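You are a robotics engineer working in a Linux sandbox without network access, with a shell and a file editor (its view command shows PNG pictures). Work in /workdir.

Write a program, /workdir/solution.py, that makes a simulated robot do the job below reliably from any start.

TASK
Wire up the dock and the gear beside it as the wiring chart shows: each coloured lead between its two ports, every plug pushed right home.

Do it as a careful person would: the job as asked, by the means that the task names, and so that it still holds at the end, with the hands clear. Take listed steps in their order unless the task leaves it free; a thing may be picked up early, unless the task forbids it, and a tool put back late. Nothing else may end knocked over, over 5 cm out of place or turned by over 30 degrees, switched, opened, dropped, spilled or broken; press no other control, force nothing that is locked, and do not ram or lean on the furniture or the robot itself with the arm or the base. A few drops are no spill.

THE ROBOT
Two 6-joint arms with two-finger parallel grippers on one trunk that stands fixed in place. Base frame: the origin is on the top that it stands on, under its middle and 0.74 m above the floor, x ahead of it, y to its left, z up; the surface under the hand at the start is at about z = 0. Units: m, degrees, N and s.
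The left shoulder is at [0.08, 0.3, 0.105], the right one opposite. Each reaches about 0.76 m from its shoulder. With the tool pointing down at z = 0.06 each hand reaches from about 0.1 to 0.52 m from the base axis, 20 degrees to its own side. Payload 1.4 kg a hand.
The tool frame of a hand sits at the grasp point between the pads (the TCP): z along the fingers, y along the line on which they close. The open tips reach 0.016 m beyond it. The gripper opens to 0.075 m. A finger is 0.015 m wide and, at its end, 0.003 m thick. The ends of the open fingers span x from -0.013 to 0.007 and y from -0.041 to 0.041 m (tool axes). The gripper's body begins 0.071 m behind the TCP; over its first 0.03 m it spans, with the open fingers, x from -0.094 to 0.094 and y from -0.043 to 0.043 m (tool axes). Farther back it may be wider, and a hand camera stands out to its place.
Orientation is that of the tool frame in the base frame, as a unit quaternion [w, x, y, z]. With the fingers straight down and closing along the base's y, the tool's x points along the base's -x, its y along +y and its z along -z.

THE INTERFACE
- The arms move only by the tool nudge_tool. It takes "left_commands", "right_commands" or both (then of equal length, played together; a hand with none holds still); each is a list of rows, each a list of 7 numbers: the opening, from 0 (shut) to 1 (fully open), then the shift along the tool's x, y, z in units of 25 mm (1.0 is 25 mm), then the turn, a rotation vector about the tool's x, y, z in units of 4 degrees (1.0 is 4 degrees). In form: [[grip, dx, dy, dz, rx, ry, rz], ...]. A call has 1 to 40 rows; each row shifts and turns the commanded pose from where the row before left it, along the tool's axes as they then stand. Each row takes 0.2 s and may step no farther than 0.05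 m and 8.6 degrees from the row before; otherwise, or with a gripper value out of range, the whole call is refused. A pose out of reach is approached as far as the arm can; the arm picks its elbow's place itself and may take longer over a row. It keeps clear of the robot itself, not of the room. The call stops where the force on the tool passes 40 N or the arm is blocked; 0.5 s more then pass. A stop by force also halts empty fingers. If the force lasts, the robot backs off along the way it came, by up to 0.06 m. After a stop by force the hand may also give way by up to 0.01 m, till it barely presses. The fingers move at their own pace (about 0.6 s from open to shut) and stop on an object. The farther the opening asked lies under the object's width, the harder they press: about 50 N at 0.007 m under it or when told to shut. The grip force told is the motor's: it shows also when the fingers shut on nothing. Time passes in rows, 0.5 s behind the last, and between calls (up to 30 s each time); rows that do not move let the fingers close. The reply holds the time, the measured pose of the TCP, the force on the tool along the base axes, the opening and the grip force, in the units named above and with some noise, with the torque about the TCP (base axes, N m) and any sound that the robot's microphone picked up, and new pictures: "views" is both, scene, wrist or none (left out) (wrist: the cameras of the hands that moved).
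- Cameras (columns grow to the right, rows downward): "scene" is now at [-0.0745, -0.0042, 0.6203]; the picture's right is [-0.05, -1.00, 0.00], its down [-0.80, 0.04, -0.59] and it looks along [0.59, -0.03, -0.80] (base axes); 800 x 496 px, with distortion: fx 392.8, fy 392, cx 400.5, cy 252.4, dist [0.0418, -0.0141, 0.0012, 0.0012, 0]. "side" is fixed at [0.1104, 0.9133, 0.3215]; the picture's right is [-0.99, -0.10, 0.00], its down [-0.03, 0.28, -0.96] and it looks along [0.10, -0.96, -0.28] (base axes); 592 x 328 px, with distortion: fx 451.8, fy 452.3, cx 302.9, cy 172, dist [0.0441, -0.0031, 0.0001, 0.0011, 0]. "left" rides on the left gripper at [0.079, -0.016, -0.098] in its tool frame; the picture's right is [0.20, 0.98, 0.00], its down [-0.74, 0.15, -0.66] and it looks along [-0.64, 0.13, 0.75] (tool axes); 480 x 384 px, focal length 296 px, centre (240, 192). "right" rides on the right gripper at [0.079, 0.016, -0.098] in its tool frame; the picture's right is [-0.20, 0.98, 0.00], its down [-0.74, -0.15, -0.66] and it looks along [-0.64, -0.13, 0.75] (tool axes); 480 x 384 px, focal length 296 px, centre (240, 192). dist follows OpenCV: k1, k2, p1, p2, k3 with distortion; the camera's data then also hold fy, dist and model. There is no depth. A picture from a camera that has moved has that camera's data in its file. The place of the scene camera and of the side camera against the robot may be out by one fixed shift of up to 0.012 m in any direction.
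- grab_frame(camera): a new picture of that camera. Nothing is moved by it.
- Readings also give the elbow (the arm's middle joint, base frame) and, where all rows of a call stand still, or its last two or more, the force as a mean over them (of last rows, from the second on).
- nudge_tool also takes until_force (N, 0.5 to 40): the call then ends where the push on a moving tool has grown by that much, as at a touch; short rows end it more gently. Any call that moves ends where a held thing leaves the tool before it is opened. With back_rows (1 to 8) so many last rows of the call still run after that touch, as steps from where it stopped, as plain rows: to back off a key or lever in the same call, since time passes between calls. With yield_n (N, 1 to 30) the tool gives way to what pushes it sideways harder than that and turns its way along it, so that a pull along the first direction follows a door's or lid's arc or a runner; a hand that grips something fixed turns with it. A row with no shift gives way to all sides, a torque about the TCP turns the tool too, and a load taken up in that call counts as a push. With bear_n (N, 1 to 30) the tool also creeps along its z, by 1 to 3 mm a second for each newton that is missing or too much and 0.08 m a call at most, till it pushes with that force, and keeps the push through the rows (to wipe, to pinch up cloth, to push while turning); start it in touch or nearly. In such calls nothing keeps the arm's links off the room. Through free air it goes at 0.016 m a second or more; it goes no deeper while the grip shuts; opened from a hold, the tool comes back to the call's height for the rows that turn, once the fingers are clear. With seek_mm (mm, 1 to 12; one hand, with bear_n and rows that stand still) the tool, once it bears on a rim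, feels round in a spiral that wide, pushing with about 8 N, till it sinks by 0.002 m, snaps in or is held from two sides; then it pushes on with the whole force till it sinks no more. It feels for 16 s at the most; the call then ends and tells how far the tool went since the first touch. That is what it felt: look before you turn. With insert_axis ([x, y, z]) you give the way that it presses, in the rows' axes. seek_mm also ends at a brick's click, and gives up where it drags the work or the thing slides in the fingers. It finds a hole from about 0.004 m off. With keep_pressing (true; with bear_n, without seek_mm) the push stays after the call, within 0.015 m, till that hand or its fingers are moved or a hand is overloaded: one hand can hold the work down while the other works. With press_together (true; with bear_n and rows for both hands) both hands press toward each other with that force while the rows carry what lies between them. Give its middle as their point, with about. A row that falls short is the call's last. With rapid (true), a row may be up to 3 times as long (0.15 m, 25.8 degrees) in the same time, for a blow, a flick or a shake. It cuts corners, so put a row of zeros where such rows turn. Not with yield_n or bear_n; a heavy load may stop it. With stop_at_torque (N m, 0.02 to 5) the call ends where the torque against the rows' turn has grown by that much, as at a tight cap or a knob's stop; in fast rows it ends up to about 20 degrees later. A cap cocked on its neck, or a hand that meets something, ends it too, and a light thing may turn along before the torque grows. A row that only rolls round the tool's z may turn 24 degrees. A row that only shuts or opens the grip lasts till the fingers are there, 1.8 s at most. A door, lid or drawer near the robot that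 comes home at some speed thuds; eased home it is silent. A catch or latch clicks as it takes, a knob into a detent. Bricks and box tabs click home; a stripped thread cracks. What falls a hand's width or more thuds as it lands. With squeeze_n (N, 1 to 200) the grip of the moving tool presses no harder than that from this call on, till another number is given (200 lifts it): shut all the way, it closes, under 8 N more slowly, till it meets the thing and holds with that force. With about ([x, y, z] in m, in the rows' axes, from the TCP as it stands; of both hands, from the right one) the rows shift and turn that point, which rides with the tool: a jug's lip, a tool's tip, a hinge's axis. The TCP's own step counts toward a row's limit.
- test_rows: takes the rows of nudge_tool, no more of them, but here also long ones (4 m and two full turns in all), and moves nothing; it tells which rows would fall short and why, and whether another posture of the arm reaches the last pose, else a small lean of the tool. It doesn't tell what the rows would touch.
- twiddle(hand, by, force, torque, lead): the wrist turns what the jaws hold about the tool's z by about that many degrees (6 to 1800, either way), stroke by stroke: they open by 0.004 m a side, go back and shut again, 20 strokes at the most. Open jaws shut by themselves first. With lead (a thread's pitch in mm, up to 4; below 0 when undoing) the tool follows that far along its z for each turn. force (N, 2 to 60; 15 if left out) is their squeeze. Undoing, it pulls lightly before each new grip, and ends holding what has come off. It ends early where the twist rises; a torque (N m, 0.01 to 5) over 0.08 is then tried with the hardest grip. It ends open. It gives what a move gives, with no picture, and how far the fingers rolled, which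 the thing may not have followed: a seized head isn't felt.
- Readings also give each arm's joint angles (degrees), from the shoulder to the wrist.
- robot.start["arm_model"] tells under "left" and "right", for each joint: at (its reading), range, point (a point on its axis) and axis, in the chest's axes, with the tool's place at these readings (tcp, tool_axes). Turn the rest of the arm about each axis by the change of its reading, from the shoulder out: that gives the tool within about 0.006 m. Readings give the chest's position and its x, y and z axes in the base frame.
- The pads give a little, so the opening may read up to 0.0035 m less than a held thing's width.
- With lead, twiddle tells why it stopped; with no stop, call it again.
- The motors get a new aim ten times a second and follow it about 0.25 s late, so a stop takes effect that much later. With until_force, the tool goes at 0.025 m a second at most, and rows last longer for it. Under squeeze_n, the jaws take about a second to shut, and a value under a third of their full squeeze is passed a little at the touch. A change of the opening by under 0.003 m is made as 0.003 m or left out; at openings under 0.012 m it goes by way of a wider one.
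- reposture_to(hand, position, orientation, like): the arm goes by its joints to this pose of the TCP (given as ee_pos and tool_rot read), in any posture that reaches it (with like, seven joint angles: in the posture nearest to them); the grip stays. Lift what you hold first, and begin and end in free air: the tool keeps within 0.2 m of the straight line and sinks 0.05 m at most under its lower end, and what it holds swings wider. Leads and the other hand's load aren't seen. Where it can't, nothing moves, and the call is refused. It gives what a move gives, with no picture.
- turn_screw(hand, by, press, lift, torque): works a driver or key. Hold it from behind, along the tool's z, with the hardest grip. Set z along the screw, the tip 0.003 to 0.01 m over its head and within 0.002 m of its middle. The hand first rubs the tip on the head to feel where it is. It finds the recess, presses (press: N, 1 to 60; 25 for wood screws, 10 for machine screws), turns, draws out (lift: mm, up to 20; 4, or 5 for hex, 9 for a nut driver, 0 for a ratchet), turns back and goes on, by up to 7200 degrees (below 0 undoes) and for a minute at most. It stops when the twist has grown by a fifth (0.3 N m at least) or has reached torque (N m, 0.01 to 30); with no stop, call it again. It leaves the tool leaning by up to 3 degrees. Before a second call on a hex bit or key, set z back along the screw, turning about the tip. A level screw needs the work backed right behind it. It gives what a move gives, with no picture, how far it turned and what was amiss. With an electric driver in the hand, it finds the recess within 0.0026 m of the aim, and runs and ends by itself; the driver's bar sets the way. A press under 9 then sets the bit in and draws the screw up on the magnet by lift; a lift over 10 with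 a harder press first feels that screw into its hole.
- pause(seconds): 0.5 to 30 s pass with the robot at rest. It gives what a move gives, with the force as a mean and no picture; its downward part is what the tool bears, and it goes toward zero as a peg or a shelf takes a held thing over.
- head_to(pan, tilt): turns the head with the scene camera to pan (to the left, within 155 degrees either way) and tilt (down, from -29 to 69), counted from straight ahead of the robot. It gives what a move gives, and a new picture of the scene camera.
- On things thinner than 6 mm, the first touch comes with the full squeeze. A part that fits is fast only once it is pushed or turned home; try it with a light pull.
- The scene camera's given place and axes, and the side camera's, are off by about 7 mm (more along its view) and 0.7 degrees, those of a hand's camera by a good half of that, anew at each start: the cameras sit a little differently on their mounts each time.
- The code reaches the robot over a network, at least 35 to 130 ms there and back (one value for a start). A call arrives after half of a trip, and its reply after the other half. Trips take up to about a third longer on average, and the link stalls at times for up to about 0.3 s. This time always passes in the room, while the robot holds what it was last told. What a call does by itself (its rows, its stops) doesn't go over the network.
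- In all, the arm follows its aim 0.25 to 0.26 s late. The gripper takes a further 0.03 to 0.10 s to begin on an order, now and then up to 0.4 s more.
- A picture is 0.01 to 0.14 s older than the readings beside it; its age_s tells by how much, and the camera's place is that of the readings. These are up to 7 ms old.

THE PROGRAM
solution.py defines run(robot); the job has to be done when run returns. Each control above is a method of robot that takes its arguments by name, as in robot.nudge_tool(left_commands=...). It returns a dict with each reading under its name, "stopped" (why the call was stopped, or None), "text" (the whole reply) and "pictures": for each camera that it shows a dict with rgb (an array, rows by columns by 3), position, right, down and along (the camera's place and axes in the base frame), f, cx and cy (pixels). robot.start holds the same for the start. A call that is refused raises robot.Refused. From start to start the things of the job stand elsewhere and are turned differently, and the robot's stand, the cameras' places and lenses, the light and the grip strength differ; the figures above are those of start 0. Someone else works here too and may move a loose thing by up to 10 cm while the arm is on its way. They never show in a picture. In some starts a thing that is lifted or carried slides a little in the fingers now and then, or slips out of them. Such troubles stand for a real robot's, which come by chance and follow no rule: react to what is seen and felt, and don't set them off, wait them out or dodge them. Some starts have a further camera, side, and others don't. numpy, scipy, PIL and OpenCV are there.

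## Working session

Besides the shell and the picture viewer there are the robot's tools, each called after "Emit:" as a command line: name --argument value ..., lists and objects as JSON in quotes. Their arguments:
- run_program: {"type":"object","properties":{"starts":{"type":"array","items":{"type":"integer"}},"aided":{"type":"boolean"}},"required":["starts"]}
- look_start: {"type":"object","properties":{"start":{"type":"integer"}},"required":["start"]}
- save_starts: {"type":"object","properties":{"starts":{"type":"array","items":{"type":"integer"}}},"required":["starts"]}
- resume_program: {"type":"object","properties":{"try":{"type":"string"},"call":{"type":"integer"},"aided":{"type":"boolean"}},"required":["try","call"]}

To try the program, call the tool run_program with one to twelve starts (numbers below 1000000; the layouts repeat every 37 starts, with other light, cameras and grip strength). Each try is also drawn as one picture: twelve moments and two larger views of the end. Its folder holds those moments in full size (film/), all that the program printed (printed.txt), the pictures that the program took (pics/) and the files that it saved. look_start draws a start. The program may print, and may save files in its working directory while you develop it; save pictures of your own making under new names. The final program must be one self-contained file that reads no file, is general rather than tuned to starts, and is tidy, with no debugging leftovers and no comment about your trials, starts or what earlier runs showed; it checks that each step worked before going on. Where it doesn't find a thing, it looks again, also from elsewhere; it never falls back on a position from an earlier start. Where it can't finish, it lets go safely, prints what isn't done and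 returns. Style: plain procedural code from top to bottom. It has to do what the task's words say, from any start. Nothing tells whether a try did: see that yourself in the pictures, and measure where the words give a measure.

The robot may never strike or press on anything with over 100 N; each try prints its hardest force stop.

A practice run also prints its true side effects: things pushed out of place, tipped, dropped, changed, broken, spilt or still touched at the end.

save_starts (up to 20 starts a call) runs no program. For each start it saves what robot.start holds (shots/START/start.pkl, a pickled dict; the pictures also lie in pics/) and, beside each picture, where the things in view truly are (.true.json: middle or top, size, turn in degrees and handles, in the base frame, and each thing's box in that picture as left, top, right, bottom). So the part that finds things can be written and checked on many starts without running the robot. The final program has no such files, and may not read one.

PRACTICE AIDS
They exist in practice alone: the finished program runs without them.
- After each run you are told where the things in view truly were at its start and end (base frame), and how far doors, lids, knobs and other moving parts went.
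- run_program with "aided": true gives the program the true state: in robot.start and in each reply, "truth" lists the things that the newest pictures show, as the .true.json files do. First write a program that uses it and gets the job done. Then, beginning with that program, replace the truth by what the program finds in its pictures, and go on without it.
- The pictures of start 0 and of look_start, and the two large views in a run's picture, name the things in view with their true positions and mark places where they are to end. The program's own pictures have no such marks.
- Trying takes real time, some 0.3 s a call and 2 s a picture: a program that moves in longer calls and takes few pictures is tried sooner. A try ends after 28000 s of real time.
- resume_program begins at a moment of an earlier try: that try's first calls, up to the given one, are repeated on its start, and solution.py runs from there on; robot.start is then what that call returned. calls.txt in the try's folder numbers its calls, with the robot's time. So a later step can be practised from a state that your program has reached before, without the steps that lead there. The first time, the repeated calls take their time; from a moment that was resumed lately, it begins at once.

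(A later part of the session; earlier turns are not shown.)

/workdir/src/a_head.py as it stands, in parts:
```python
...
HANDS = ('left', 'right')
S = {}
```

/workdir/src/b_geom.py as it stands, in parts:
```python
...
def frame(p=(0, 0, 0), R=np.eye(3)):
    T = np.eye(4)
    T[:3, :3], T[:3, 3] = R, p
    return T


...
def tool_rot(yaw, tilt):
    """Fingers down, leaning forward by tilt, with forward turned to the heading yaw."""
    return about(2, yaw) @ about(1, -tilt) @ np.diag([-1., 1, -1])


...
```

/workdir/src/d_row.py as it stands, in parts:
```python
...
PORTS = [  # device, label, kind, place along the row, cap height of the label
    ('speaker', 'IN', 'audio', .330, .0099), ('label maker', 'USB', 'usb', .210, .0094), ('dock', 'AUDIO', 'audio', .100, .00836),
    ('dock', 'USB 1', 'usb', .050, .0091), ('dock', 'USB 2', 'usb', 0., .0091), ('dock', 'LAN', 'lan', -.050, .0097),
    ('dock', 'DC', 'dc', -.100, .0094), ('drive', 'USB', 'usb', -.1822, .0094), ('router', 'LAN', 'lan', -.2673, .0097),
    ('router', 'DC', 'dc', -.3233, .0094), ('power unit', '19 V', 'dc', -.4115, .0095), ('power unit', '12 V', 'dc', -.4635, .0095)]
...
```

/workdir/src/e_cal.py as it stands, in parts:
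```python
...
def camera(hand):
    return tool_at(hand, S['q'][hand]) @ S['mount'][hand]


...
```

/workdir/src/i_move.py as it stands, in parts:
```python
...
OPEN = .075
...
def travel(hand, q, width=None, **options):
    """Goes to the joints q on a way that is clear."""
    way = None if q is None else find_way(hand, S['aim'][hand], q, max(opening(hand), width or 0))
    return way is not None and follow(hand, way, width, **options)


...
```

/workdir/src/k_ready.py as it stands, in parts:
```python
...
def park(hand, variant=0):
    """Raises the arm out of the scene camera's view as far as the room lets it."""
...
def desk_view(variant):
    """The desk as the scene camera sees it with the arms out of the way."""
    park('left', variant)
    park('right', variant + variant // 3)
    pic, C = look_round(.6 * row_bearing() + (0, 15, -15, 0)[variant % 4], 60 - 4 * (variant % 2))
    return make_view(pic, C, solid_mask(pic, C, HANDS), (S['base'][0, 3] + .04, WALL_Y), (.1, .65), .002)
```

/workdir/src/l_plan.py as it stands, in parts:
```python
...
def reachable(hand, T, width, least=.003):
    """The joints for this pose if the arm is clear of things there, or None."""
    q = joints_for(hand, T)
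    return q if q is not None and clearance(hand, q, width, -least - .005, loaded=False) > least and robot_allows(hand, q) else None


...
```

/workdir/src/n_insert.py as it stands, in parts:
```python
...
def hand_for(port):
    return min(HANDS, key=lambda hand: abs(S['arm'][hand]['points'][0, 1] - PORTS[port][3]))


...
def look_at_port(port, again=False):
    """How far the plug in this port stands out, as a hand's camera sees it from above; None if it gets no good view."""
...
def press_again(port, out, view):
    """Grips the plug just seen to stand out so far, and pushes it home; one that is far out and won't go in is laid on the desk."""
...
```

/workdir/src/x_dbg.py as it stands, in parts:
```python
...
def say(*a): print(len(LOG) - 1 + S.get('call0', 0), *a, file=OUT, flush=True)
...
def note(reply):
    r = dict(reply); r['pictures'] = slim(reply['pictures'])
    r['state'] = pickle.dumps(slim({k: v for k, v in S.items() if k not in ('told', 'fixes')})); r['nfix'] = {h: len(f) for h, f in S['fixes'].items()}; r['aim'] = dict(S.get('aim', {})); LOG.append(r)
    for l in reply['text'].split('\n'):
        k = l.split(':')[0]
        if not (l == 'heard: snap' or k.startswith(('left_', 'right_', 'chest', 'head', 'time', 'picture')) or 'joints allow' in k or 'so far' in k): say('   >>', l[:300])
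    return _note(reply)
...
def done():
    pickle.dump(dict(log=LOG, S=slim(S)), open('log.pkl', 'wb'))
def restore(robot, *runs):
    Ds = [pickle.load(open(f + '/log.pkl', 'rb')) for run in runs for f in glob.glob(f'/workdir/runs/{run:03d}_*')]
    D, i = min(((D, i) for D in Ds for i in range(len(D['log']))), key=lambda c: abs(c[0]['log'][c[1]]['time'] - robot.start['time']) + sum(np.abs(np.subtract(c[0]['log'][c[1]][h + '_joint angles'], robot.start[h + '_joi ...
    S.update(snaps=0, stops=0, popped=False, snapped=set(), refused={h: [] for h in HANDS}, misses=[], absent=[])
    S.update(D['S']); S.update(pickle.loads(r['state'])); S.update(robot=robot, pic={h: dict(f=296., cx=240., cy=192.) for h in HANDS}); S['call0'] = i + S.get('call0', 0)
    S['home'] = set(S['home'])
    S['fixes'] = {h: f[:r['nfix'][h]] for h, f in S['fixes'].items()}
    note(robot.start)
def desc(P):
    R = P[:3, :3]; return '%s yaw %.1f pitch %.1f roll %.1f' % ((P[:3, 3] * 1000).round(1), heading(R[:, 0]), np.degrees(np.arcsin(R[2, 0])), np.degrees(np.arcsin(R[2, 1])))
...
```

```bash
cd /workdir; cat src/f_room.py src/d_row.py | head -240; cat src/t5.py src/x_dbg.py; ls runs | tail -12; ls runs/042_start11; tail -3 runs/042_start11/calls.txt; tail -3 runs/042_start20/calls.txt
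```

```text
# ---------------------------------------------------------------- keeping clear of things

WALL_Y = -.65
BOXES = np.array([[0, right, -1, depth, left, height] for left, right, height, depth, _ in DEVICES.values()] + [
    [.05, -.36, -1, .09, -.23, .17],  # the router's aerials
    [.09, -.29, -1, 1, .19, .25], [.15, -.29, -1, 1, .19, .6],  # the chart on its stand
    [.24, -2, -1, 1, 2, 2], [-2, -2, -1, 2, WALL_Y, 2]])
FINGER = np.array([  # three cross-sections of a finger from its tip up, in tool axes, y from its pad outward
    [[6.7, 0, 16], [6.7, 2.9, 16], [-5.5, 0, 16], [-5.5, 2.5, 16]],
    [[6.7, .9, -11], [6.7, 7.8, -11], [-28.6, .9, -10], [-28.6, 4, -10]],
    [[6.7, 3.3, -51], [6.7, 24.3, -51], [-82, 3.3, -41.5], [-82, 15, -41.5]]]) / 1000
FINGER_POINTS = np.r_[np.linspace(FINGER[0], FINGER[1], 5).reshape(-1, 3), np.linspace(FINGER[1], FINGER[2], 8)[1:].reshape(-1, 3),
                      [[-.094, 0, -.043], [-.094, .02, -.043], [-.094, .02, -.06], [-.045, .033, -.052], [.007, .033, -.052]]]
PALM = np.array([[x, y, -.073, .012] for x in (-.082, -.043, -.004) for y in (-.036, 0, .036)] + [[-.043, 0, z, .038] for z in (-.105, -.14, -.175)])


def arm_balls(hand, q, width, loaded=True):
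    """Points on the fingers, then balls that cover a held plug, the rest of the hand and the arm down to its shoulder."""
    T, axes, points = forward(S['arm'][hand], q)
    lens, fingers = S['mount'][hand], FINGER_POINTS + [0, width / 2, 0]
    cube = lens[:3, 3] - .012 * lens[:3, 2]
    rise = np.cross(points[3] - points[2], axes[2]) * .23
    load = apply(S['load'][hand], [[.008, 0, 0], [-.006, 0, 0]]) if loaded and hand in S['load'] else np.zeros((0, 3))
    centres = np.r_[apply(T, np.r_[fingers, fingers * [1, -1, 1], load, [cube, cube * [.5, .5, 1] - [0, 0, .008]], PALM[:, :3]]),
                    [points[4] + .028 * axes[4], points[3]], np.linspace(points[3], points[2] + rise, 5)[1:], np.linspace(points[2], points[1], 4)]
    return centres, np.r_[np.zeros(2 * len(fingers)), [.007] * len(load), .014, .008, PALM[:, 3], [.055] * 2, [.06] * 8]


def fixed_balls():
    """Balls that cover the head's pole and both arms' feet."""
    left, right = (moved(S['base'], S['cal'][hand][:6]) for hand in HANDS)
    pole = apply((left + right) / 2, np.linspace([0, 0, .03], [-.11, 0, .58], 9))
    feet = [apply(base, [.06, y, z]) for base, y in ((left, .3), (right, -.3)) for z in (.03, .1)]
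    return np.r_[pole, feet], np.r_[[.065] * 2, [.04] * 7, [.055] * 4]


def robot_balls(hand):
    """Balls that cover the other arm and the robot's fixed parts."""
    other = HANDS[hand == 'left']
    (centres, radii), (fixed, sizes) = arm_balls(other, S['q'][other], .075), fixed_balls()
    keep = (radii > 0) | (np.arange(len(radii)) % 5 == 0)
    return np.r_[centres[keep], fixed], np.r_[radii[keep] + .02, sizes + np.r_[np.zeros(9), 0, .025, 0, .025]]


def clearance(hand, q, width, floor=0., others=None, loaded=True):
    """How far the arm is from the devices, the room, the plugs that are in, the rest of the robot, and the given floor."""
    centres, radii = arm_balls(hand, q, width, loaded)
    plugged = [[-.055, PORTS[n][3] - .009, -1, 0, PORTS[n][3] + .009, .038] for n in S['home']]
    boxes = np.r_[BOXES, np.reshape(plugged, (-1, 6))]
    out = np.maximum(boxes[:, :3] - centres[:, None], centres[:, None] - boxes[:, 3:])
    room = (np.linalg.norm(np.maximum(out, 0), axis=2) + np.minimum(out.max(2), 0)).min(1)
    room = np.minimum(room, np.minimum(centres[:, 2] - floor, centres[:, 0] - S['base'][0, 3] + .21))
    balls, sizes = robot_balls(hand) if others is None else others
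    body = (cdist(centres[:-4], np.r_[balls, centres[-3:]]) - np.r_[sizes, radii[-3:] - .015]).min(1)
    return min((room - radii).min(), (body - radii[:-4])[:-2].min())


def way_clearance(hand, a, b, width, floor, least):
    """True if the arm keeps the least clearance on its way from the joints a to b."""
    others, count = robot_balls(hand), int(np.abs(b - a) @ [.5, .5, .4, .2, .2, .1] / .015) + 2
    shares = sorted(np.linspace(0, 1, count)[1:], key=lambda s: s * 4.7 % 1)
    return all(clearance(hand, a + (b - a) * s, width, floor, others) > least for s in shares)


def find_way(hand, a, b, width):
    """Joint readings that lead from a to b with the fingers above the leads, or None."""
    floor = .012
    least = min(.012, clearance(hand, a, width, floor) - .002, clearance(hand, b, width, floor) - .002)

    def raised(q, back, up):
        return joints_for(hand, shifted(tool_at(hand, q), -back, 0, up), q, 0)

    def ways():
        yield [b]
        lifts = ((0, .03), (.04, .02), (.04, .06), (0, .1), (.08, .12))
        for lift in lifts:
            yield [raised((a + b) / 2, *lift), b]
            yield [raised(a, *lift), raised(b, *lift), b]
            yield [raised(a, *lift), raised((a + b) / 2, lift[0] * 2, lift[1] * 1.5), raised(b, *lift), b]
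        for share in () if hand in S['load'] else (.5, .2, .8, 0, 1):
            for lean in (0, -20, 15):
                middle = np.r_[a[0] + (b[0] - a[0]) * share, np.radians([lean, 95 - .75 * lean, 80, 90, 0])]
                yield [middle, b]
                for lift in lifts[1:4]:
                    yield [raised(a, *lift), middle, raised(b, *lift), b]
    for way in ways():
        if all(q is not None for q in way) and all(way_clearance(hand, p, q, width, floor, least) for p, q in zip([a] + way, way)):
            return way
    return None


# ---------------------------------------------------------------- the device fronts: lettering and sockets

FONT = {  # advance and pen strokes of each letter, for a cap height of 10
    'I': (4.0, [[2, 0, 2, 10]]),
    'N': (10.5, [[1.9, 0, 1.9, 10, 2.2, 10, 8.2, 0, 8.6, 0, 8.6, 10]]),
    'U': (10.5, [[1.9, 10, 1.9, 3.6, 2.8, 1.4, 5.2, .7, 7.6, 1.4, 8.5, 3.6, 8.5, 10]]),
    'S': (9.7, [[7.8, 7.8, 6.9, 9, 4.8, 9.3, 2.6, 8.8, 1.9, 7.3, 2.9, 5.8, 6.9, 4.5, 8.1, 2.9, 7.3, 1.2, 4.8, .7, 2.4, 1.2, 1.5, 2.4]]),
    'B': (10.5, [[2, 5.2, 6.5, 5.2, 8.3, 4.4, 8.8, 2.9, 8.2, 1.4, 6.3, .8, 2, .8, 2, 9.2, 6, 9.2, 7.6, 8.7, 8.1, 7.4, 7.6, 6, 6, 5.2]]),
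    'A': (10.5, [[1.4, 0, 5.2, 10, 9.1, 0], [2.7, 3.3, 7.8, 3.3]]),
    'D': (10.5, [[2, .8, 2, 9.2, 5, 9.2, 7.5, 8.3, 8.8, 6, 8.8, 4, 7.5, 1.7, 5, .8, 2, .8]]),
    'O': (11.3, [[5.6, .7, 3.1, 1.5, 1.7, 3.8, 1.7, 6.2, 3.1, 8.5, 5.6, 9.3, 8.2, 8.5, 9.6, 6.2, 9.6, 3.8, 8.2, 1.5, 5.6, .7]]),
    'L': (8.9, [[2, 10, 2, .8, 7.6, .8]]),
    'C': (10.5, [[8.8, 7.5, 7.7, 8.8, 5.6, 9.3, 3.2, 8.6, 1.7, 6.2, 1.7, 3.8, 3.2, 1.4, 5.6, .7, 7.8, 1.3, 9, 2.8]]),
    'V': (9.7, [[1.2, 10, 4.8, 0, 8.5, 10]]),
    '1': (8.1, [[1.7, 7.8, 4.4, 9.5, 4.4, .7], [1.7, .7, 7, .7]]),
    '2': (8.1, [[1.6, 7.6, 2.4, 9, 4.1, 9.3, 5.8, 8.8, 6.4, 7.2, 5.5, 5.4, 2.6, 3, 1.4, .8, 6.8, .8]]),
    '9': (8.1, [[6.4, 6, 5.4, 4.5, 3.8, 4.1, 2.1, 4.8, 1.5, 6.7, 2.2, 8.7, 3.9, 9.3, 5.8, 8.5, 6.6, 5.2, 5.8, 1.6, 3.9, .7, 1.9, 1.7]]),
    ' ': (4.0, [])}
DEVICES = {  # left edge, right edge, height, depth, shade
    'speaker': (.3675, .2925, .13, .08, 50), 'label maker': (.2625, .1575, .095, .085, 190), 'dock': (.1275, -.1275, .061, .08, 90),
    'drive': (-.159, -.205, .1, .09, 50), 'router': (-.235, -.355, .061, .08, 190), 'power unit': (-.385, -.49, .065, .08, 50)}
PORTS = [  # device, label, kind, place along the row, cap height of the label
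    ('speaker', 'IN', 'audio', .330, .0099), ('label maker', 'USB', 'usb', .210, .0094), ('dock', 'AUDIO', 'audio', .100, .00836),
    ('dock', 'USB 1', 'usb', .050, .0091), ('dock', 'USB 2', 'usb', 0., .0091), ('dock', 'LAN', 'lan', -.050, .0097),
    ('dock', 'DC', 'dc', -.100, .0094), ('drive', 'USB', 'usb', -.1822, .0094), ('router', 'LAN', 'lan', -.2673, .0097),
    ('router', 'DC', 'dc', -.3233, .0094), ('power unit', '19 V', 'dc', -.4115, .0095), ('power unit', '12 V', 'dc', -.4635, .0095)]
PORT_Z, LABEL_Z, FACE_X = .030, .05115, .0007
HOLE = {'audio': (.0044, .0044), 'usb': (.0128, .0054), 'lan': (.0126, .009), 'dc': (.0064, .0064)}
RES = .0004


def make_marks():
    """A place and a picture for each letter and each socket of the fronts."""
    marks, k = [], 8 / RES
    for n, (device, text, kind, y, cap) in enumerate(PORTS):
        shade, s = DEVICES[device][4], cap / 10
        edges = np.cumsum([0] + [FONT[c][0] for c in text])
        left = y + .0002 + s * edges[-1] / 2
        sheet = np.zeros((int(.02 * k), int(.06 * k)), np.uint8)
        for c, e in zip(text, edges):
            for line in FONT[c][1]:
                points = np.reshape(line, (-1, 2)) + [e, -5]
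                cv2.polylines(sheet, [np.int32(points * [s * k, -s * k] + [.006 * k, .01 * k])], False, 255, int(1.85 * s * k))
        sheet[:int((.01 - 5.1 * s) * k)] = sheet[int((.01 + 5.1 * s) * k):] = 0
        sheet = cv2.resize(sheet, None, fx=1 / 8, fy=1 / 8, interpolation=cv2.INTER_AREA).astype(np.float32)
        sheet = cv2.GaussianBlur(sheet, (0, 0), .9) * (1 if shade < 128 else -1)
        for c, e in zip(text, edges):
            if c != ' ':
                a = round((.006 + (e - .6) * s) / RES) - 3 * (c == 'I')
                b = round((.006 + (e + FONT[c][0] + .6) * s) / RES) + 3 * (c == 'I')
                marks.append((np.array([FACE_X, left + .006 - (a + b) / 2 * RES, LABEL_Z]), sheet[7:43, a:b], n))
        w, h = HOLE[kind]
        W, H = 2 * int((w / 2 + .003) / RES), 2 * int((h / 2 + .003) / RES)
        gy, gx = (np.mgrid[:H * 8, :W * 8] + .5 - np.array([H * 4, W * 4])[:, None, None]) / k
        out = np.hypot(gx, gy) - w / 2 if w == h else np.maximum(abs(gx) - w / 2, abs(gy) - h / 2)
        patch = np.where(out < 0, 42, np.where(out < .0006, 150, shade)).astype(np.float32)
        patch = cv2.GaussianBlur(cv2.resize(patch, (W, H), interpolation=cv2.INTER_AREA), (0, 0), .9)
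        marks.append((np.array([0, y, PORT_Z]), patch, n))
    return marks


MARKS = make_marks()


def front_view(pic, image, C, at, w, h):
    """The plane of the fronts around the point at, as seen square on."""
    K = np.array([[pic['f'], 0, pic['cx'] - .5], [0, pic['f'], pic['cy'] - .5], [0, 0, 1]])
    H = K @ C[:3, :3].T @ np.c_[[0, -RES, 0], [0, 0, -RES], at + [0, RES * (w - 1) / 2, RES * (h - 1) / 2] - C[:3, 3]]
    return cv2.warpPerspective(image, H, (w, h), flags=cv2.INTER_CUBIC | cv2.WARP_INVERSE_MAP, borderMode=cv2.BORDER_REPLICATE)


def peak_offset(three):
    return (three[0] - three[2]) / (2 * (three[0] - 2 * three[1] + three[2]) - 1e-9)


def match_marks(pic, gray, C, reach, peaks, least):
    """Rows of: number of the mark, its place, the place where it seems to be, and the score of the match."""
    found, m, edge = [], int(reach / RES), 6 - reach * 1000
    for i, (at, patch, _) in enumerate(MARKS):
        u, v = project(pic, C, at)[0]
        if not (edge < u < gray.shape[1] - edge and edge < v < gray.shape[0] - edge) or np.linalg.norm(at - C[:3, 3]) > .33:
            continue
        score = cv2.matchTemplate(front_view(pic, gray, C, at, patch.shape[1] + 2 * m, patch.shape[0] + 2 * m), patch, cv2.TM_CCOEFF_NORMED)
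        top = (score == cv2.dilate(score, np.ones((7, 7)))) & (score > least)
        top[[0, -1]] = top[:, [0, -1]] = False
        for r, c in sorted(zip(*np.nonzero(top)), key=lambda rc: -score[rc])[:peaks]:
            dy, dz = c + peak_offset(score[r, c - 1:c + 2]) - m, r + peak_offset(score[r - 1:r + 2, c]) - m
            found.append((i, *at, *(at - [0, dy * RES, dz * RES]), score[r, c]))
    return np.reshape(found, (-1, 8))


def agreeing(found):
    """The matches that one shift, turn and small change of scale explains best."""
    a, b = found[:, 2] + 1j * found[:, 3], found[:, 5] + 1j * found[:, 6]
    i, j = np.nonzero(np.triu(abs(a[:, None] - a) > .008))
    scale = (b[i] - b[j]) / (a[i] - a[j])
    i, scale = i[abs(scale - 1) < .16], scale[abs(scale - 1) < .16]
    if not len(i):
        return found[:0]
    near = abs(b[i, None] + scale[:, None] * (a - a[i, None]) - b) < .001 + .03 * abs(a - a[i, None])
    return found[near[np.argmax((near * (found[:, 7] - .45)).sum(1))]]


def locate_camera(pic, C0, reach, spread, fewest):
    """The camera's pose from the marks in its picture, with its information matrix; None if too few are seen."""
    gray = cv2.cvtColor(pic['rgb'], cv2.COLOR_RGB2GRAY).astype(np.float32)
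    found = agreeing(match_marks(pic, gray, C0, reach, 4, .55))
    C, x = C0, np.zeros(6)
    for noise, next_reach in ((1., .004), (.25, .002), (.25, .0016), (.25, 0)):
        if len(found) < fewest:
            return None
        points, seen = found[:, 1:4], project(pic, C, found[:, 4:7])
        weight = (found[:, 7:] - .5) / .4 / noise

        def misses(x):
            e = (project(pic, moved(C0, x), points) - seen) * weight
            n = np.linalg.norm(e, axis=1, keepdims=True) + 1e-9
            return np.r_[(e * np.sqrt(4 * np.log1p(n ** 2 / 4)) / n).ravel(), x / np.repeat(spread, 3)]
        fit = least_squares(misses, x, x_scale=[.001] * 3 + [.01] * 3)
        x = fit.x
        C = moved(C0, x)
        if next_reach:
            found = match_marks(pic, gray, C, next_reach, 1, .72)
    good = np.linalg.norm(project(pic, C, points) - seen, axis=1) < 1
    if good.sum() < fewest:
        return None
    return dict(C=C, info=fit.jac[:-6].T @ fit.jac[:-6], marks=found[good, 0].astype(int))
def run(robot):
    restore(robot, 39)
    try:
        wire_all(3)
        for hand in HANDS: park(hand)
    finally: done()


import pickle, glob, time, sys
np.set_printoptions(precision=4, suppress=True, linewidth=170)
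LOG = []
OUT = open('dbg.txt', 'w')
def say(*a): print(len(LOG) - 1 + S.get('call0', 0), *a, file=OUT, flush=True)
def slim(o):
    if isinstance(o, dict): return {k: slim(v) for k, v in o.items() if k not in ('rgb', 'maps', 'view', 'robot', 'reply', 'pic', 'hidden')}
    if isinstance(o, (list, tuple)): return type(o)(slim(v) for v in o)
    return o
_note = note
def note(reply):
    r = dict(reply); r['pictures'] = slim(reply['pictures'])
    r['state'] = pickle.dumps(slim({k: v for k, v in S.items() if k not in ('told', 'fixes')})); r['nfix'] = {h: len(f) for h, f in S['fixes'].items()}; r['aim'] = dict(S.get('aim', {})); LOG.append(r)
    for l in reply['text'].split('\n'):
        k = l.split(':')[0]
        if not (l == 'heard: snap' or k.startswith(('left_', 'right_', 'chest', 'head', 'time', 'picture')) or 'joints allow' in k or 'so far' in k): say('   >>', l[:300])
    return _note(reply)
def show(h, tag=''):
    T = tool(h); r = S['reply']; R = T[:3, :3]
    say(tag, 'p', (T[:3, 3] * 1000).round(1), 'tilt %.1f roll %.1f yaw %.1f' % tuple(np.degrees([np.arcsin(-R[2, 0]), np.arcsin(R[2, 1]), np.arctan2(-R[0, 1], R[1, 1])])), 'F', r[h + '_contact_force'], 'w', r[h + '_width'], r[h + '_gripper_force'])
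def done():
    pickle.dump(dict(log=LOG, S=slim(S)), open('log.pkl', 'wb'))
def restore(robot, *runs):
    Ds = [pickle.load(open(f + '/log.pkl', 'rb')) for run in runs for f in glob.glob(f'/workdir/runs/{run:03d}_*')]
    D, i = min(((D, i) for D in Ds for i in range(len(D['log']))), key=lambda c: abs(c[0]['log'][c[1]]['time'] - robot.start['time']) + sum(np.abs(np.subtract(c[0]['log'][c[1]][h + '_joint angles'], robot.start[h + '_joint angles'])).sum() for h in HANDS)); r = D['log'][i]
    S.update(snaps=0, stops=0, popped=False, snapped=set(), refused={h: [] for h in HANDS}, misses=[], absent=[])
    S.update(D['S']); S.update(pickle.loads(r['state'])); S.update(robot=robot, pic={h: dict(f=296., cx=240., cy=192.) for h in HANDS}); S['call0'] = i + S.get('call0', 0)
    S['home'] = set(S['home'])
    S['fixes'] = {h: f[:r['nfix'][h]] for h, f in S['fixes'].items()}
    note(robot.start)
def desc(P):
    R = P[:3, :3]; return '%s yaw %.1f pitch %.1f roll %.1f' % ((P[:3, 3] * 1000).round(1), heading(R[:, 0]), np.degrees(np.arcsin(R[2, 0])), np.degrees(np.arcsin(R[2, 1])))
def tr(name='plug'):
    return [(t['centre'], t.get('yaw'), t.get('tilt')) for t in S['reply'].get('truth', []) if name in t['name']]
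040_start9
041_start9
042_start11
042_start12
042_start15
042_start17
042_start20
042_start30
042_start34
042_start35
042_start6
042_start7
calls.txt
dbg.txt
film
film.png
log.pkl
pics
printed.txt
solution.py
601 675.4 s nudge_tool
602 677.9 s nudge_tool
603 678.6 s reposture_to
946 1241.5 s nudge_tool
947 1244.6 s nudge_tool
948 1245.5 s reposture_to
```

```bash
cd /workdir; cat > src/t5.py <<'EOF'
def side_look(port, xc, z=.06):
    hand = hand_for(port)
    park(HANDS[hand == 'left'])
    sh = S['arm'][hand]['points'][0]
    for yaw in (90, -90):
        R = tool_rot(yaw, 0)
        cam = R @ S['mount'][hand][:3, 3]
        T = frame([xc - cam[0], PORTS[port][3] - np.sign(yaw) * .012, z], R)
        q = reachable(hand, T, OPEN, .006)
        say('side', port, yaw, q is not None)
        if travel(hand, q, OPEN, look=True):
            say('SIDE PIC', port, yaw, desc(camera(hand)))
            return True
def tru():
    for t in S['reply'].get('truth', []):
        if 'plug' in t['name']: say('   truth', t)
def run(robot):
    restore(robot, 42)
    try:
        view = desk_view(0); tru()
        for port in (6, 5, 4, 3, 10):
            say('OUT', port, look_at_port(port)); tru()
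            for xc, z in ((-.03, .06), (-.03, .075), (-.015, .095)):
                if side_look(port, xc, z): pass
        note(robot.pause(seconds=30)); note(robot.pause(seconds=30))
        say('OUT', 6, look_at_port(6)); tru()
        press_again(6, .002, view)
        say('OUT', 6, look_at_port(6)); tru()
        for xc, z in ((-.03, .06), (-.03, .075), (-.015, .095)):
            side_look(6, xc, z)
        note(robot.pause(seconds=30)); note(robot.pause(seconds=30))
        say('OUT', 6, look_at_port(6)); tru()
        for hand in HANDS: park(hand)
    finally: done()
EOF
./mk t5.py
```

```text
(no output)
```

Emit:
resume_program --try "runs/042_start11" --call 603 --aided true

```text
start 11: the program ran to its end; ended at 871 s after 42 calls; force stops 0; side effects: none; picture: runs/043_start11/film.png
truly, at the start (base frame, m): green lead middle [0.247, 0.149, 0.003]; green plug middle [0.147, 0.252, 0.006], turned -4.0 degrees; green plug middle [0.199, 0.241, 0.006], turned -4.0 degrees; blue lead middle [0.265, 0.283, 0.003]; blue plug middle [0.289, 0.428, 0.006], turned -23.0 degrees; blue plug middle [0.333, 0.4, 0.006], turned -23.0 degrees; red lead middle [0.294, -0.071, 0.003]; red plug middle [0.285, 0.075, 0.006], turned -6.0 degrees; red plug middle [0.335, 0.061, 0.006], turned -6.0 degrees; yellow lead middle [0.15, -0.156, 0.003]; yellow plug middle [0.145, -0.007, 0.007], turned -8.0 degrees; yellow plug middle [0.195, -0.022, 0.007], turned -8.0 degrees; black lead middle [0.267, -0.362, 0.004]; black plug middle [0.185, -0.237, 0.007], turned 23.0 degrees; black plug middle [0.237, -0.228, 0.007], turned 22.0 degrees; purple lead middle [0.352, -0.448, 0.004]
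truly, at the end (base frame, m): green lead middle [0.283, 0.207, 0.013]; green plug middle [0.408, 0.345, 0.03], turned -90.0 degrees; green plug middle [0.408, 0.115, 0.03], turned -90.0 degrees; blue lead middle [0.274, 0.118, 0.012]; blue plug middle [0.405, 0.225, 0.03], turned -90.0 degrees; blue plug middle [0.405, 0.065, 0.03], turned -90.0 degrees; red lead middle [0.288, -0.09, 0.013]; red plug middle [0.406, 0.015, 0.03], turned -90.0 degrees; red plug middle [0.405, -0.167, 0.03], turned -90.0 degrees; yellow lead middle [0.281, -0.158, 0.015]; yellow plug middle [0.408, -0.035, 0.03], turned -90.0 degrees; yellow plug middle [0.407, -0.252, 0.03], turned -90.0 degrees; black lead middle [0.307, -0.261, 0.017]; black plug middle [0.406, -0.085, 0.03], turned -90.0 degrees; black plug middle [0.406, -0.396, 0.03], turned -90.0 degrees; purple lead middle [0.32, -0.336, 0.02]
```

```bash
cd /workdir; cut -c1-260 runs/043_start11/dbg.txt | grep -v "truth" ; grep "black plug" runs/043_start11/dbg.txt | cut -c1-300 | head -20; ls runs/043_start11/pics | head -60; cat dev/two.py dev/gp.py dev/st.py
```

```text
475 look_at_port 6 -> -0.0003  t 684 
475 OUT 6 -0.00025478942423017275
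475 side 6 90 False
475 side 6 -90 False
475 side 6 90 False
475 side 6 -90 False
475 side 6 90 True
476 SIDE PIC 6 90 [ -16.9 -197.4  195.7] yaw 167.5 pitch -0.1 roll 39.8
477 look_at_port 5 -> 0.0005  t 690 
477 OUT 5 0.0004896028551396863
477 side 5 90 False
477 side 5 -90 False
477 side 5 90 False
477 side 5 -90 False
477 side 5 90 False
477 side 5 -90 False
480 look_at_port 4 -> -0.0002  t 699 
480 OUT 4 -0.00023886750356895154
480 side 4 90 False
480 side 4 -90 False
480 side 4 90 False
480 side 4 -90 False
480 side 4 90 False
480 side 4 -90 False
481 look_at_port 3 -> -0.0012  t 701 
481 OUT 3 -0.0012416131956880846
481 side 3 90 False
481 side 3 -90 False
481 side 3 90 False
481 side 3 -90 False
481 side 3 90 False
481 side 3 -90 False
484 look_at_port 10 -> -0.0036  t 708 
484 OUT 10 -0.0035700264184639445
484 side 10 90 False
484 side 10 -90 False
484 side 10 90 False
484 side 10 -90 False
484 side 10 90 False
484 side 10 -90 True
485 SIDE PIC 10 -90 [ -16.9 -315.2  193.4] yaw -11.5 pitch 0.1 roll 40.6
488 look_at_port 6 -> 0.0018  t 776 
488 OUT 6 0.0017894100253651026
506   push False [ 9.7 -1.3  2. ] [12.1 -2.4  2.6] [13.3 -3.3  2.9] [14.2 -4.1  2.8] [14.6 -4.3  3.2] [14.9 -4.6  3.5] [15.3 -4.9  3.8] [13.8 -4.3  2.4] [10.4 -2.   1.1] [ 9.  -0.3  0.6]
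506 push_anew right 6 0.0080 -> False  t 795 
508 press_again 6 0.0020 -> None  t 797 
509 look_at_port 6 -> -0.0002  t 799 
509 OUT 6 -0.00023423575361010808
509 side 6 90 False
509 side 6 -90 False
509 side 6 90 False
509 side 6 -90 False
509 side 6 90 True
510 SIDE PIC 6 90 [ -17.7 -196.9  197.4] yaw 167.4 pitch -0.1 roll 40.0
513 look_at_port 6 -> -0.0002  t 867 
513 OUT 6 -0.00021755357650742263
474    truth {'name': 'black plug', 'centre': [0.404, -0.086, 0.03], 'size': [0.013, 0.013, 0.048], 'yaw': -88.0, 'tilt': 91, 'foot_top_z': [0.023, 0.037]}
474    truth {'name': 'black plug', 'centre': [0.406, -0.396, 0.03], 'size': [0.013, 0.013, 0.048], 'yaw': -90.0, 'tilt': 90, 'foot_top_z': [0.023, 0.037]}
475    truth {'name': 'black plug', 'centre': [0.404, -0.086, 0.03], 'size': [0.013, 0.013, 0.048], 'yaw': -88.0, 'tilt': 91, 'foot_top_z': [0.023, 0.037]}
475    truth {'name': 'black plug', 'centre': [0.406, -0.396, 0.03], 'size': [0.013, 0.013, 0.048], 'yaw': -90.0, 'tilt': 90, 'foot_top_z': [0.023, 0.037]}
477    truth {'name': 'black plug', 'centre': [0.404, -0.086, 0.03], 'size': [0.013, 0.013, 0.048], 'yaw': -88.0, 'tilt': 91, 'foot_top_z': [0.023, 0.037]}
477    truth {'name': 'black plug', 'centre': [0.406, -0.396, 0.03], 'size': [0.013, 0.013, 0.048], 'yaw': -90.0, 'tilt': 90, 'foot_top_z': [0.023, 0.037]}
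480    truth {'name': 'black plug', 'centre': [0.404, -0.086, 0.03], 'size': [0.013, 0.013, 0.048], 'yaw': -88.0, 'tilt': 91, 'foot_top_z': [0.023, 0.037]}
480    truth {'name': 'black plug', 'centre': [0.406, -0.396, 0.03], 'size': [0.013, 0.013, 0.048], 'yaw': -90.0, 'tilt': 90, 'foot_top_z': [0.023, 0.037]}
481    truth {'name': 'black plug', 'centre': [0.404, -0.086, 0.03], 'size': [0.013, 0.013, 0.048], 'yaw': -88.0, 'tilt': 91, 'foot_top_z': [0.023, 0.037]}
481    truth {'name': 'black plug', 'centre': [0.406, -0.396, 0.03], 'size': [0.013, 0.013, 0.048], 'yaw': -90.0, 'tilt': 90, 'foot_top_z': [0.023, 0.037]}
484    truth {'name': 'black plug', 'centre': [0.404, -0.086, 0.03], 'size': [0.013, 0.013, 0.048], 'yaw': -88.0, 'tilt': 91, 'foot_top_z': [0.023, 0.037]}
484    truth {'name': 'black plug', 'centre': [0.406, -0.396, 0.03], 'size': [0.013, 0.013, 0.048], 'yaw': -90.0, 'tilt': 90, 'foot_top_z': [0.023, 0.037]}
488    truth {'name': 'black plug', 'centre': [0.404, -0.086, 0.03], 'size': [0.013, 0.013, 0.048], 'yaw': -88.0, 'tilt': 91, 'foot_top_z': [0.023, 0.037]}
488    truth {'name': 'black plug', 'centre': [0.406, -0.396, 0.03], 'size': [0.013, 0.013, 0.048], 'yaw': -90.0, 'tilt': 90, 'foot_top_z': [0.023, 0.037]}
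509    truth {'name': 'black plug', 'centre': [0.406, -0.085, 0.03], 'size': [0.013, 0.013, 0.048], 'yaw': -90.0, 'tilt': 91, 'foot_top_z': [0.023, 0.037]}
509    truth {'name': 'black plug', 'centre': [0.406, -0.396, 0.03], 'size': [0.013, 0.013, 0.048], 'yaw': -90.0, 'tilt': 90, 'foot_top_z': [0.023, 0.037]}
513    truth {'name': 'black plug', 'centre': [0.406, -0.085, 0.03], 'size': [0.013, 0.013, 0.048], 'yaw': -90.0, 'tilt': 91, 'foot_top_z': [0.023, 0.037]}
513    truth {'name': 'black plug', 'centre': [0.406, -0.396, 0.03], 'size': [0.013, 0.013, 0.048], 'yaw': -90.0, 'tilt': 90, 'foot_top_z': [0.023, 0.037]}
656_scene.json
656_scene.png
657_right.json
657_right.png
658_right.json
658_right.png
659_right.json
659_right.png
662_left.json
662_left.png
663_left.json
663_left.png
666_right.json
666_right.png
667_right.json
667_right.png
671_right.json
671_right.png
693_right.json
693_right.png
694_right.json
694_right.png
698_right.json
698_right.png
import sys; sys.path.insert(0,'/workdir/dev')
from rl import *
# cols scale run:idx ...
cols=int(sys.argv[1]); sc=float(sys.argv[2]); ims=[]; logs={}
for a in sys.argv[3:]:
    r,i=a.split(':'); i=int(i)
    if r not in logs: logs[r]=loadrun(r)[0]
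    while not logs[r][i]['pictures']: i+=1
    im=up(pic(logs[r][i]))
    if im.shape[1]>500: im=im[60:444,160:640]
    ims.append(lab(cv2.resize(im,None,fx=sc,fy=sc,interpolation=cv2.INTER_CUBIC if sc>1 else cv2.INTER_AREA),f'{r}:{i}'))
mont(ims,cols,'/workdir/v/a.png')
exec(open('/workdir/dev/st.py').read())
ims=[]
for a in sys.argv[1:]:
    run,i,port=a.split(':'); i=int(i); port=int(port); log=state(run,i); h=[c for c in log[i]['pictures']][0]; p=S['pic'][h]
    fix=locate_camera(p,camera(h),.006,(.002,.01),3); C=fix['C'] if fix else camera(h); k=6
    im=cv2.resize(up(p),None,fx=k,fy=k,interpolation=cv2.INTER_CUBIC); draw_plug(im,p,C,port_pose(port),PLUGS[PORTS[port][2]],k=k)
    x,y=np.int32((np.array([479,383])-project(p,C,apply(port_pose(port),[-.016,0,0]))[0])*k); im=np.pad(im,((180,180),(180,180),(0,0))); ims.append(lab(np.uint8(np.clip(im[y:y+360,x:x+360]*1.5,0,255)),a))
mont(ims,4,'/workdir/v/a.png')
import sys; sys.path.insert(0,'/workdir/dev')
from rl import *
exec(lib())
import time
np.set_printoptions(precision=4, suppress=True, linewidth=170)
_C={}
def state(run,i):
    """S as it was just after call i"""
    if run not in _C: _C.clear(); _C[run]=loadrun(run)
    log,S0=_C[run]; r=log[i]
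    S.clear(); S.update(snaps=0,stops=0,popped=False,snapped=set(),refused={h:[] for h in HANDS},misses=[],absent=[]); S.update(S0); S.update(pickle.loads(r['state'])); S['pic']={}
    S['fixes']={h:f[:r['nfix'][h]] for h,f in S0['fixes'].items()}
    r=dict(r); r['pictures']={c:pic(log[i],c) for c in r['pictures']}; note(r); return log
def scene_view():
    p=S['pic']['scene']; C=S['base']@camera_read(p)
    return make_view(p, C, solid_mask(p, C, HANDS), (S['base'][0, 3] + .04, WALL_Y), (.1, .65), .002)
def desc(P):
    R = P[:3, :3]; return '%s yaw %.1f pitch %.1f roll %.1f' % ((P[:3, 3] * 1000).round(1), heading(R[:, 0]), np.degrees(np.arcsin(R[2, 0])), np.degrees(np.arcsin(R[2, 1])))
def draw_plug(im,p,C,P,size,col=(0,255,255),k=1):
    c=project(p,C,apply(P,CORNERS*np.array(size[:3])/2-[size[0]/2,0,0])); f=lambda q:tuple(np.int32(((q if 'dist' in p else np.array([479,383])-q)+.5)*k*16))
    for i in range(8):
        for j in (1,2,4):
            if i&j==0: cv2.line(im,f(c[i]),f(c[i|j]),col,1,cv2.LINE_AA,4)
    t=project(p,C,apply(P,[[0,0,0],[size[3],0,0]])); cv2.line(im,f(t[0]),f(t[1]),col,1,cv2.LINE_AA,4)
def robot_allows(hand,q): return True
```

```bash
cd /workdir; rm -f v/a.png; cat > dev/q1.py <<'EOF'
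import cv2, numpy as np
d='/workdir/runs/043_start11/pics/'
ims=[]
for n in ('657_right','658_right','693_right','694_right'):
    im=cv2.imread(d+n+'.png')[::-1,::-1]
    ims.append(cv2.resize(im[100:384,90:390],None,fx=2.4,fy=2.4,interpolation=cv2.INTER_CUBIC))
cv2.imwrite('/workdir/v/a.png',np.clip(np.vstack([np.hstack(ims[:2]),np.hstack(ims[2:])])*1.4,0,255).astype(np.uint8))
EOF
python3 dev/q1.py
```

```text
(no output)
```

View /workdir/v/a.png

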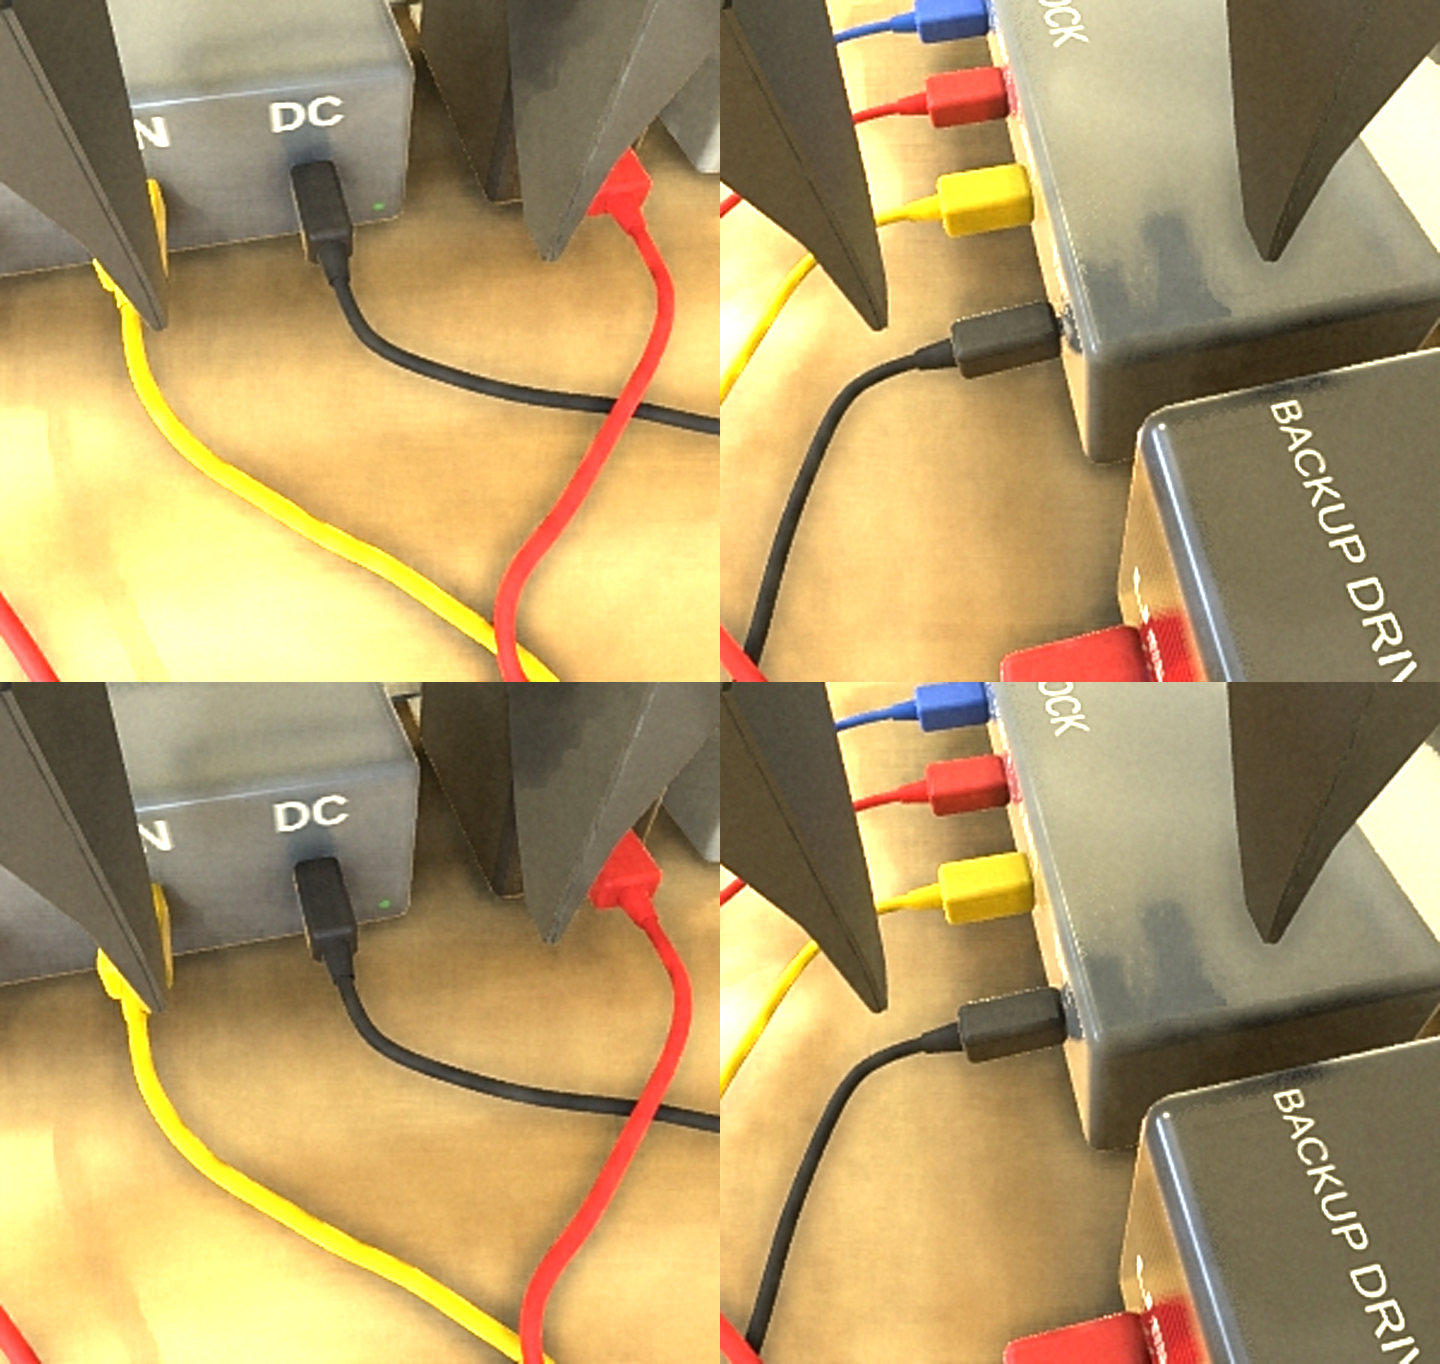

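```bash
cd /workdir; cat src/y_trace.py | cut -c1-220; ./an 42_11 | cut -c1-250; grep -n -B3 -A3 "insert right 6\|insert left 6" runs/042_start11/dbg.txt | cut -c1-250; grep -n -B3 -A2 "insert right 7\|insert left 7" runs/042_start20/dbg.txt | cut -c1-250
```

```text
def _fmt(v):
    if isinstance(v, np.ndarray) and v.shape == (4, 4): return desc(v)
    if isinstance(v, dict) and 'P' in v: return '%s %s sure %.2f' % (v.get('colour'), desc(v['P']), v.get('sure', -1))
    if isinstance(v, dict): return 'dict'
    if isinstance(v, float): return '%.4f' % v
    if isinstance(v, list): return 'list%d' % len(v)
    return str(v)[:60]
def _trace(name, after=None):
    f = globals()[name]
    def g(*a, **k):
        t0 = time.process_time(); r = f(*a, **k)
        say(name, *[_fmt(x) for x in a if not isinstance(x, (np.ndarray, dict, list))], '->', _fmt(r), after(r, *a, **k) if after else '', 't %.0f' % S['reply']['time'], 'cpu %.1f' % (time.process_time() - t0) if time.pr
        return r
    globals()[name] = g
def true_plugs(colour):
    out = []
    for t in S['reply'].get('truth', []):
        if t['name'] == colour + ' plug': out.append((np.round(apply(S['base'], t['centre']) * 1000).astype(int).tolist(), t.get('yaw', 0) + 90, t.get('tilt')))
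    return out
_trace('rolled_pose'); _trace('get_ready'); _trace('choose_plug', lambda r, v: r and r['ports']); _trace('pass_on'); _trace('carry'); _trace('take_in_two_grips',lambda r,h,p,T,w,g,pl:desc(g)+' off %s'%(gap(pl['T'],tool(h
_trace('look_closely', lambda r, h, p: r and 'clutter %s%s' % (crowding(r), ''.join('x%d' % (c * 1000) for c in crossings(r)[::8])))
_trace('take', lambda r, h, T, w: 'off %s F %s' % ((gap(T, tool(h))[:3] * 1000).round(1), force(h).round(0)))
_trace('rear_rise', lambda r, h, c: 'tilt %.1f tcp in plug %s' % (np.degrees(np.arcsin(S['load'][h][2, 0])), (inv(S['load'][h])[:3, 3] * 1000).round(1)))
_follow = follow
TRACK = []
def follow(h, joints, *a, **k):
    r = _follow(h, joints, *a, **k)
    if TRACK: TRACK.append('%s%s' % ((tip_place(h, TRACK[0]) * 1000).round(1), '' if r else 'STOP'))
    return r
_peck = peck
def peck(h, port, y, z, **k):
    TRACK[:] = [port]; r = _peck(h, port, y, z, **k); say('  peck %.1f %.1f' % (y * 1e3, z * 1e3), *TRACK[1:], force(h).round(0)); TRACK.clear(); return r
_ff = feel_front
def feel_front(h, port):
    TRACK[:] = [port]; r = _ff(h, port); say('  feel', *TRACK[1:], r); TRACK.clear(); return r
_ph = push_home
def push_home(h, port):
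    TRACK[:] = [port]; r = _ph(h, port); say('  push', r, *TRACK[1:]); TRACK.clear(); return r
_cbs = correct_by_sight
def correct_by_sight(h):
    a = S['skew'] @ tool(h) @ S['load'][h]; r = _cbs(h); say('  sight', r, (gap(a, S['skew'] @ tool(h) @ S['load'][h])[:3] * 1000).round(1)); return r
== 042_start11 plain 12
```

```bash
cd /workdir; grep -n -B4 "plug_in right black 6\|plug_in left black 6" runs/042_start11/dbg.txt | cut -c1-330; grep -n -B4 "plug_in right red 7\|plug_in left red 7" runs/042_start20/dbg.txt | cut -c1-330; grep -h "plug_in" runs/042_start11/dbg.txt | cut -c1-80;  cat dev/seat.py
```

```text
41-179   peck 0.0 0.3 [-5.9 -3.8  0.2] [-2.5 -1.2  0.3] [-0.9 -0.3 -0.7] [ 1.1 -1.4  0.5] [-11.   0.   2.]
42-184   peck 0.0 -0.7 [-4.4 -2.2 -0.6] [-1.2  1.2  0.2] [-0.4  0.1 -0.3] [ 1.5 -0.8  1.2] [-9. -1.  2.]
43-189   peck 0.0 1.3 [-3.  -1.1  2.6] [-1.8  0.5  1.1] [-1.3  0.4  1.3] [2.6 0.  3.2] [-3.  1. -3.]
44-195   push True [ 4.4 -1.   3.6] [ 6.6 -1.3  3.9] [11.7 -1.6  4.7] [11.9 -2.3  3.9] [ 8.5 -1.   2.7] [ 7.1 -0.   2.5]
45:195 plug_in right black 6 -> True  t 285 
96-370   feel [-10.3   0.2   2.6] [ 1.6  2.2 11.4] [ 1.8  3.1 11.9] [ 2.9  2.1 12.6] [ 0.9  2.8 15.3] True
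97-371   sight True [-0.   0.4  0. ]
98-374   peck 0.0 0.3 [-7.5 -1.3 -2. ] [-1.7  0.4  0.4] [ 2.  -0.3 -0.1] [ 3.4 -1.   1.5] [-9.  1. -2.]
99-382   push True [ 4.1 -0.8  2.4] [ 5.3 -0.8  2.9] [ 7.1 -1.   3.3] [10.3 -1.   4.2] [13.3 -1.5  4.5] [12.2 -1.4  3.2] [ 9.8 -0.5  1.3] [8.5 0.7 0.2]
100:382 plug_in right red 7 -> True  t 596 
86 plug_in right purple 11 -> True  t 137 
117 plug_in right purple 9 -> True  t 178 
148 plug_in right black 10 -> True  t 221 
195 plug_in right black 6 -> True  t 285 
226 plug_in right yellow 8 -> True  t 327 
255 plug_in right yellow 5 -> True  t 367 
285 plug_in right red 7 -> True  t 410 
316 plug_in right red 4 -> True  t 452 
346 plug_in left blue 3 -> True  t 493 
376 plug_in left blue 1 -> True  t 532 
413 plug_in left green 2 -> True  t 581 
452 plug_in left green 0 -> True  t 640 
exec(open('/workdir/dev/st.py').read())
def seat_gap(hand, C, port):
    pic, colour = S['pic'][hand], colour_of(port)
    size = plug_size(colour)
    hidden = finger_mask(hand)
    face = project(pic, C, [[0, PORTS[port][3] + y, z] for y in (-.03, .03) for z in (0 if colour == 'black' else .022, .08)])
    hidden = hidden | (outline_mask(hidden.shape, [face]) > 0)
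    fits = [fit_plug(pic, C, colour, port_pose(port, x), (.005, .001, .0003, 0, .01, .04), hidden) for x in (0, -.005)]
    return fits
ims=[]
for run in sys.argv[1:]:
    for l in open(rundir(run)+'/dbg.txt'):
        w=l.split()
        if w[1]!='port': continue
        i=int(w[0]); port=int(w[2]); log=state(run,i); h=[c for c in log[i]['pictures']][0]; p=S['pic'][h]
        fix=locate_camera(p,camera(h),.006,(.002,.01),3); C=fix['C'] if fix else camera(h); k=3
        fs=seat_gap(h,C,port)
        print(run,port,colour_of(port),[f and ((f['P'][:3,3]*1000-port_pose(port)[:3,3]*1000).round(1).tolist(),float(round(f['miss'],2))) for f in fs])
        im=cv2.resize(up(p),None,fx=k,fy=k,interpolation=cv2.INTER_CUBIC)
        if fs[0]: draw_plug(im,p,C,fs[0]['P'],PLUGS[PORTS[port][2]],k=k)
        x,y=np.int32((np.array([479,383])-project(p,C,apply(port_pose(port),[-.016,0,0]))[0])*k); im=np.pad(im,((130,130),(130,130),(0,0))); ims.append(lab(np.uint8(np.clip(im[y:y+260,x+30:x+230]*1.3,0,255)),f'{port}'))
mont(ims,8,'/workdir/v/a.png')
```

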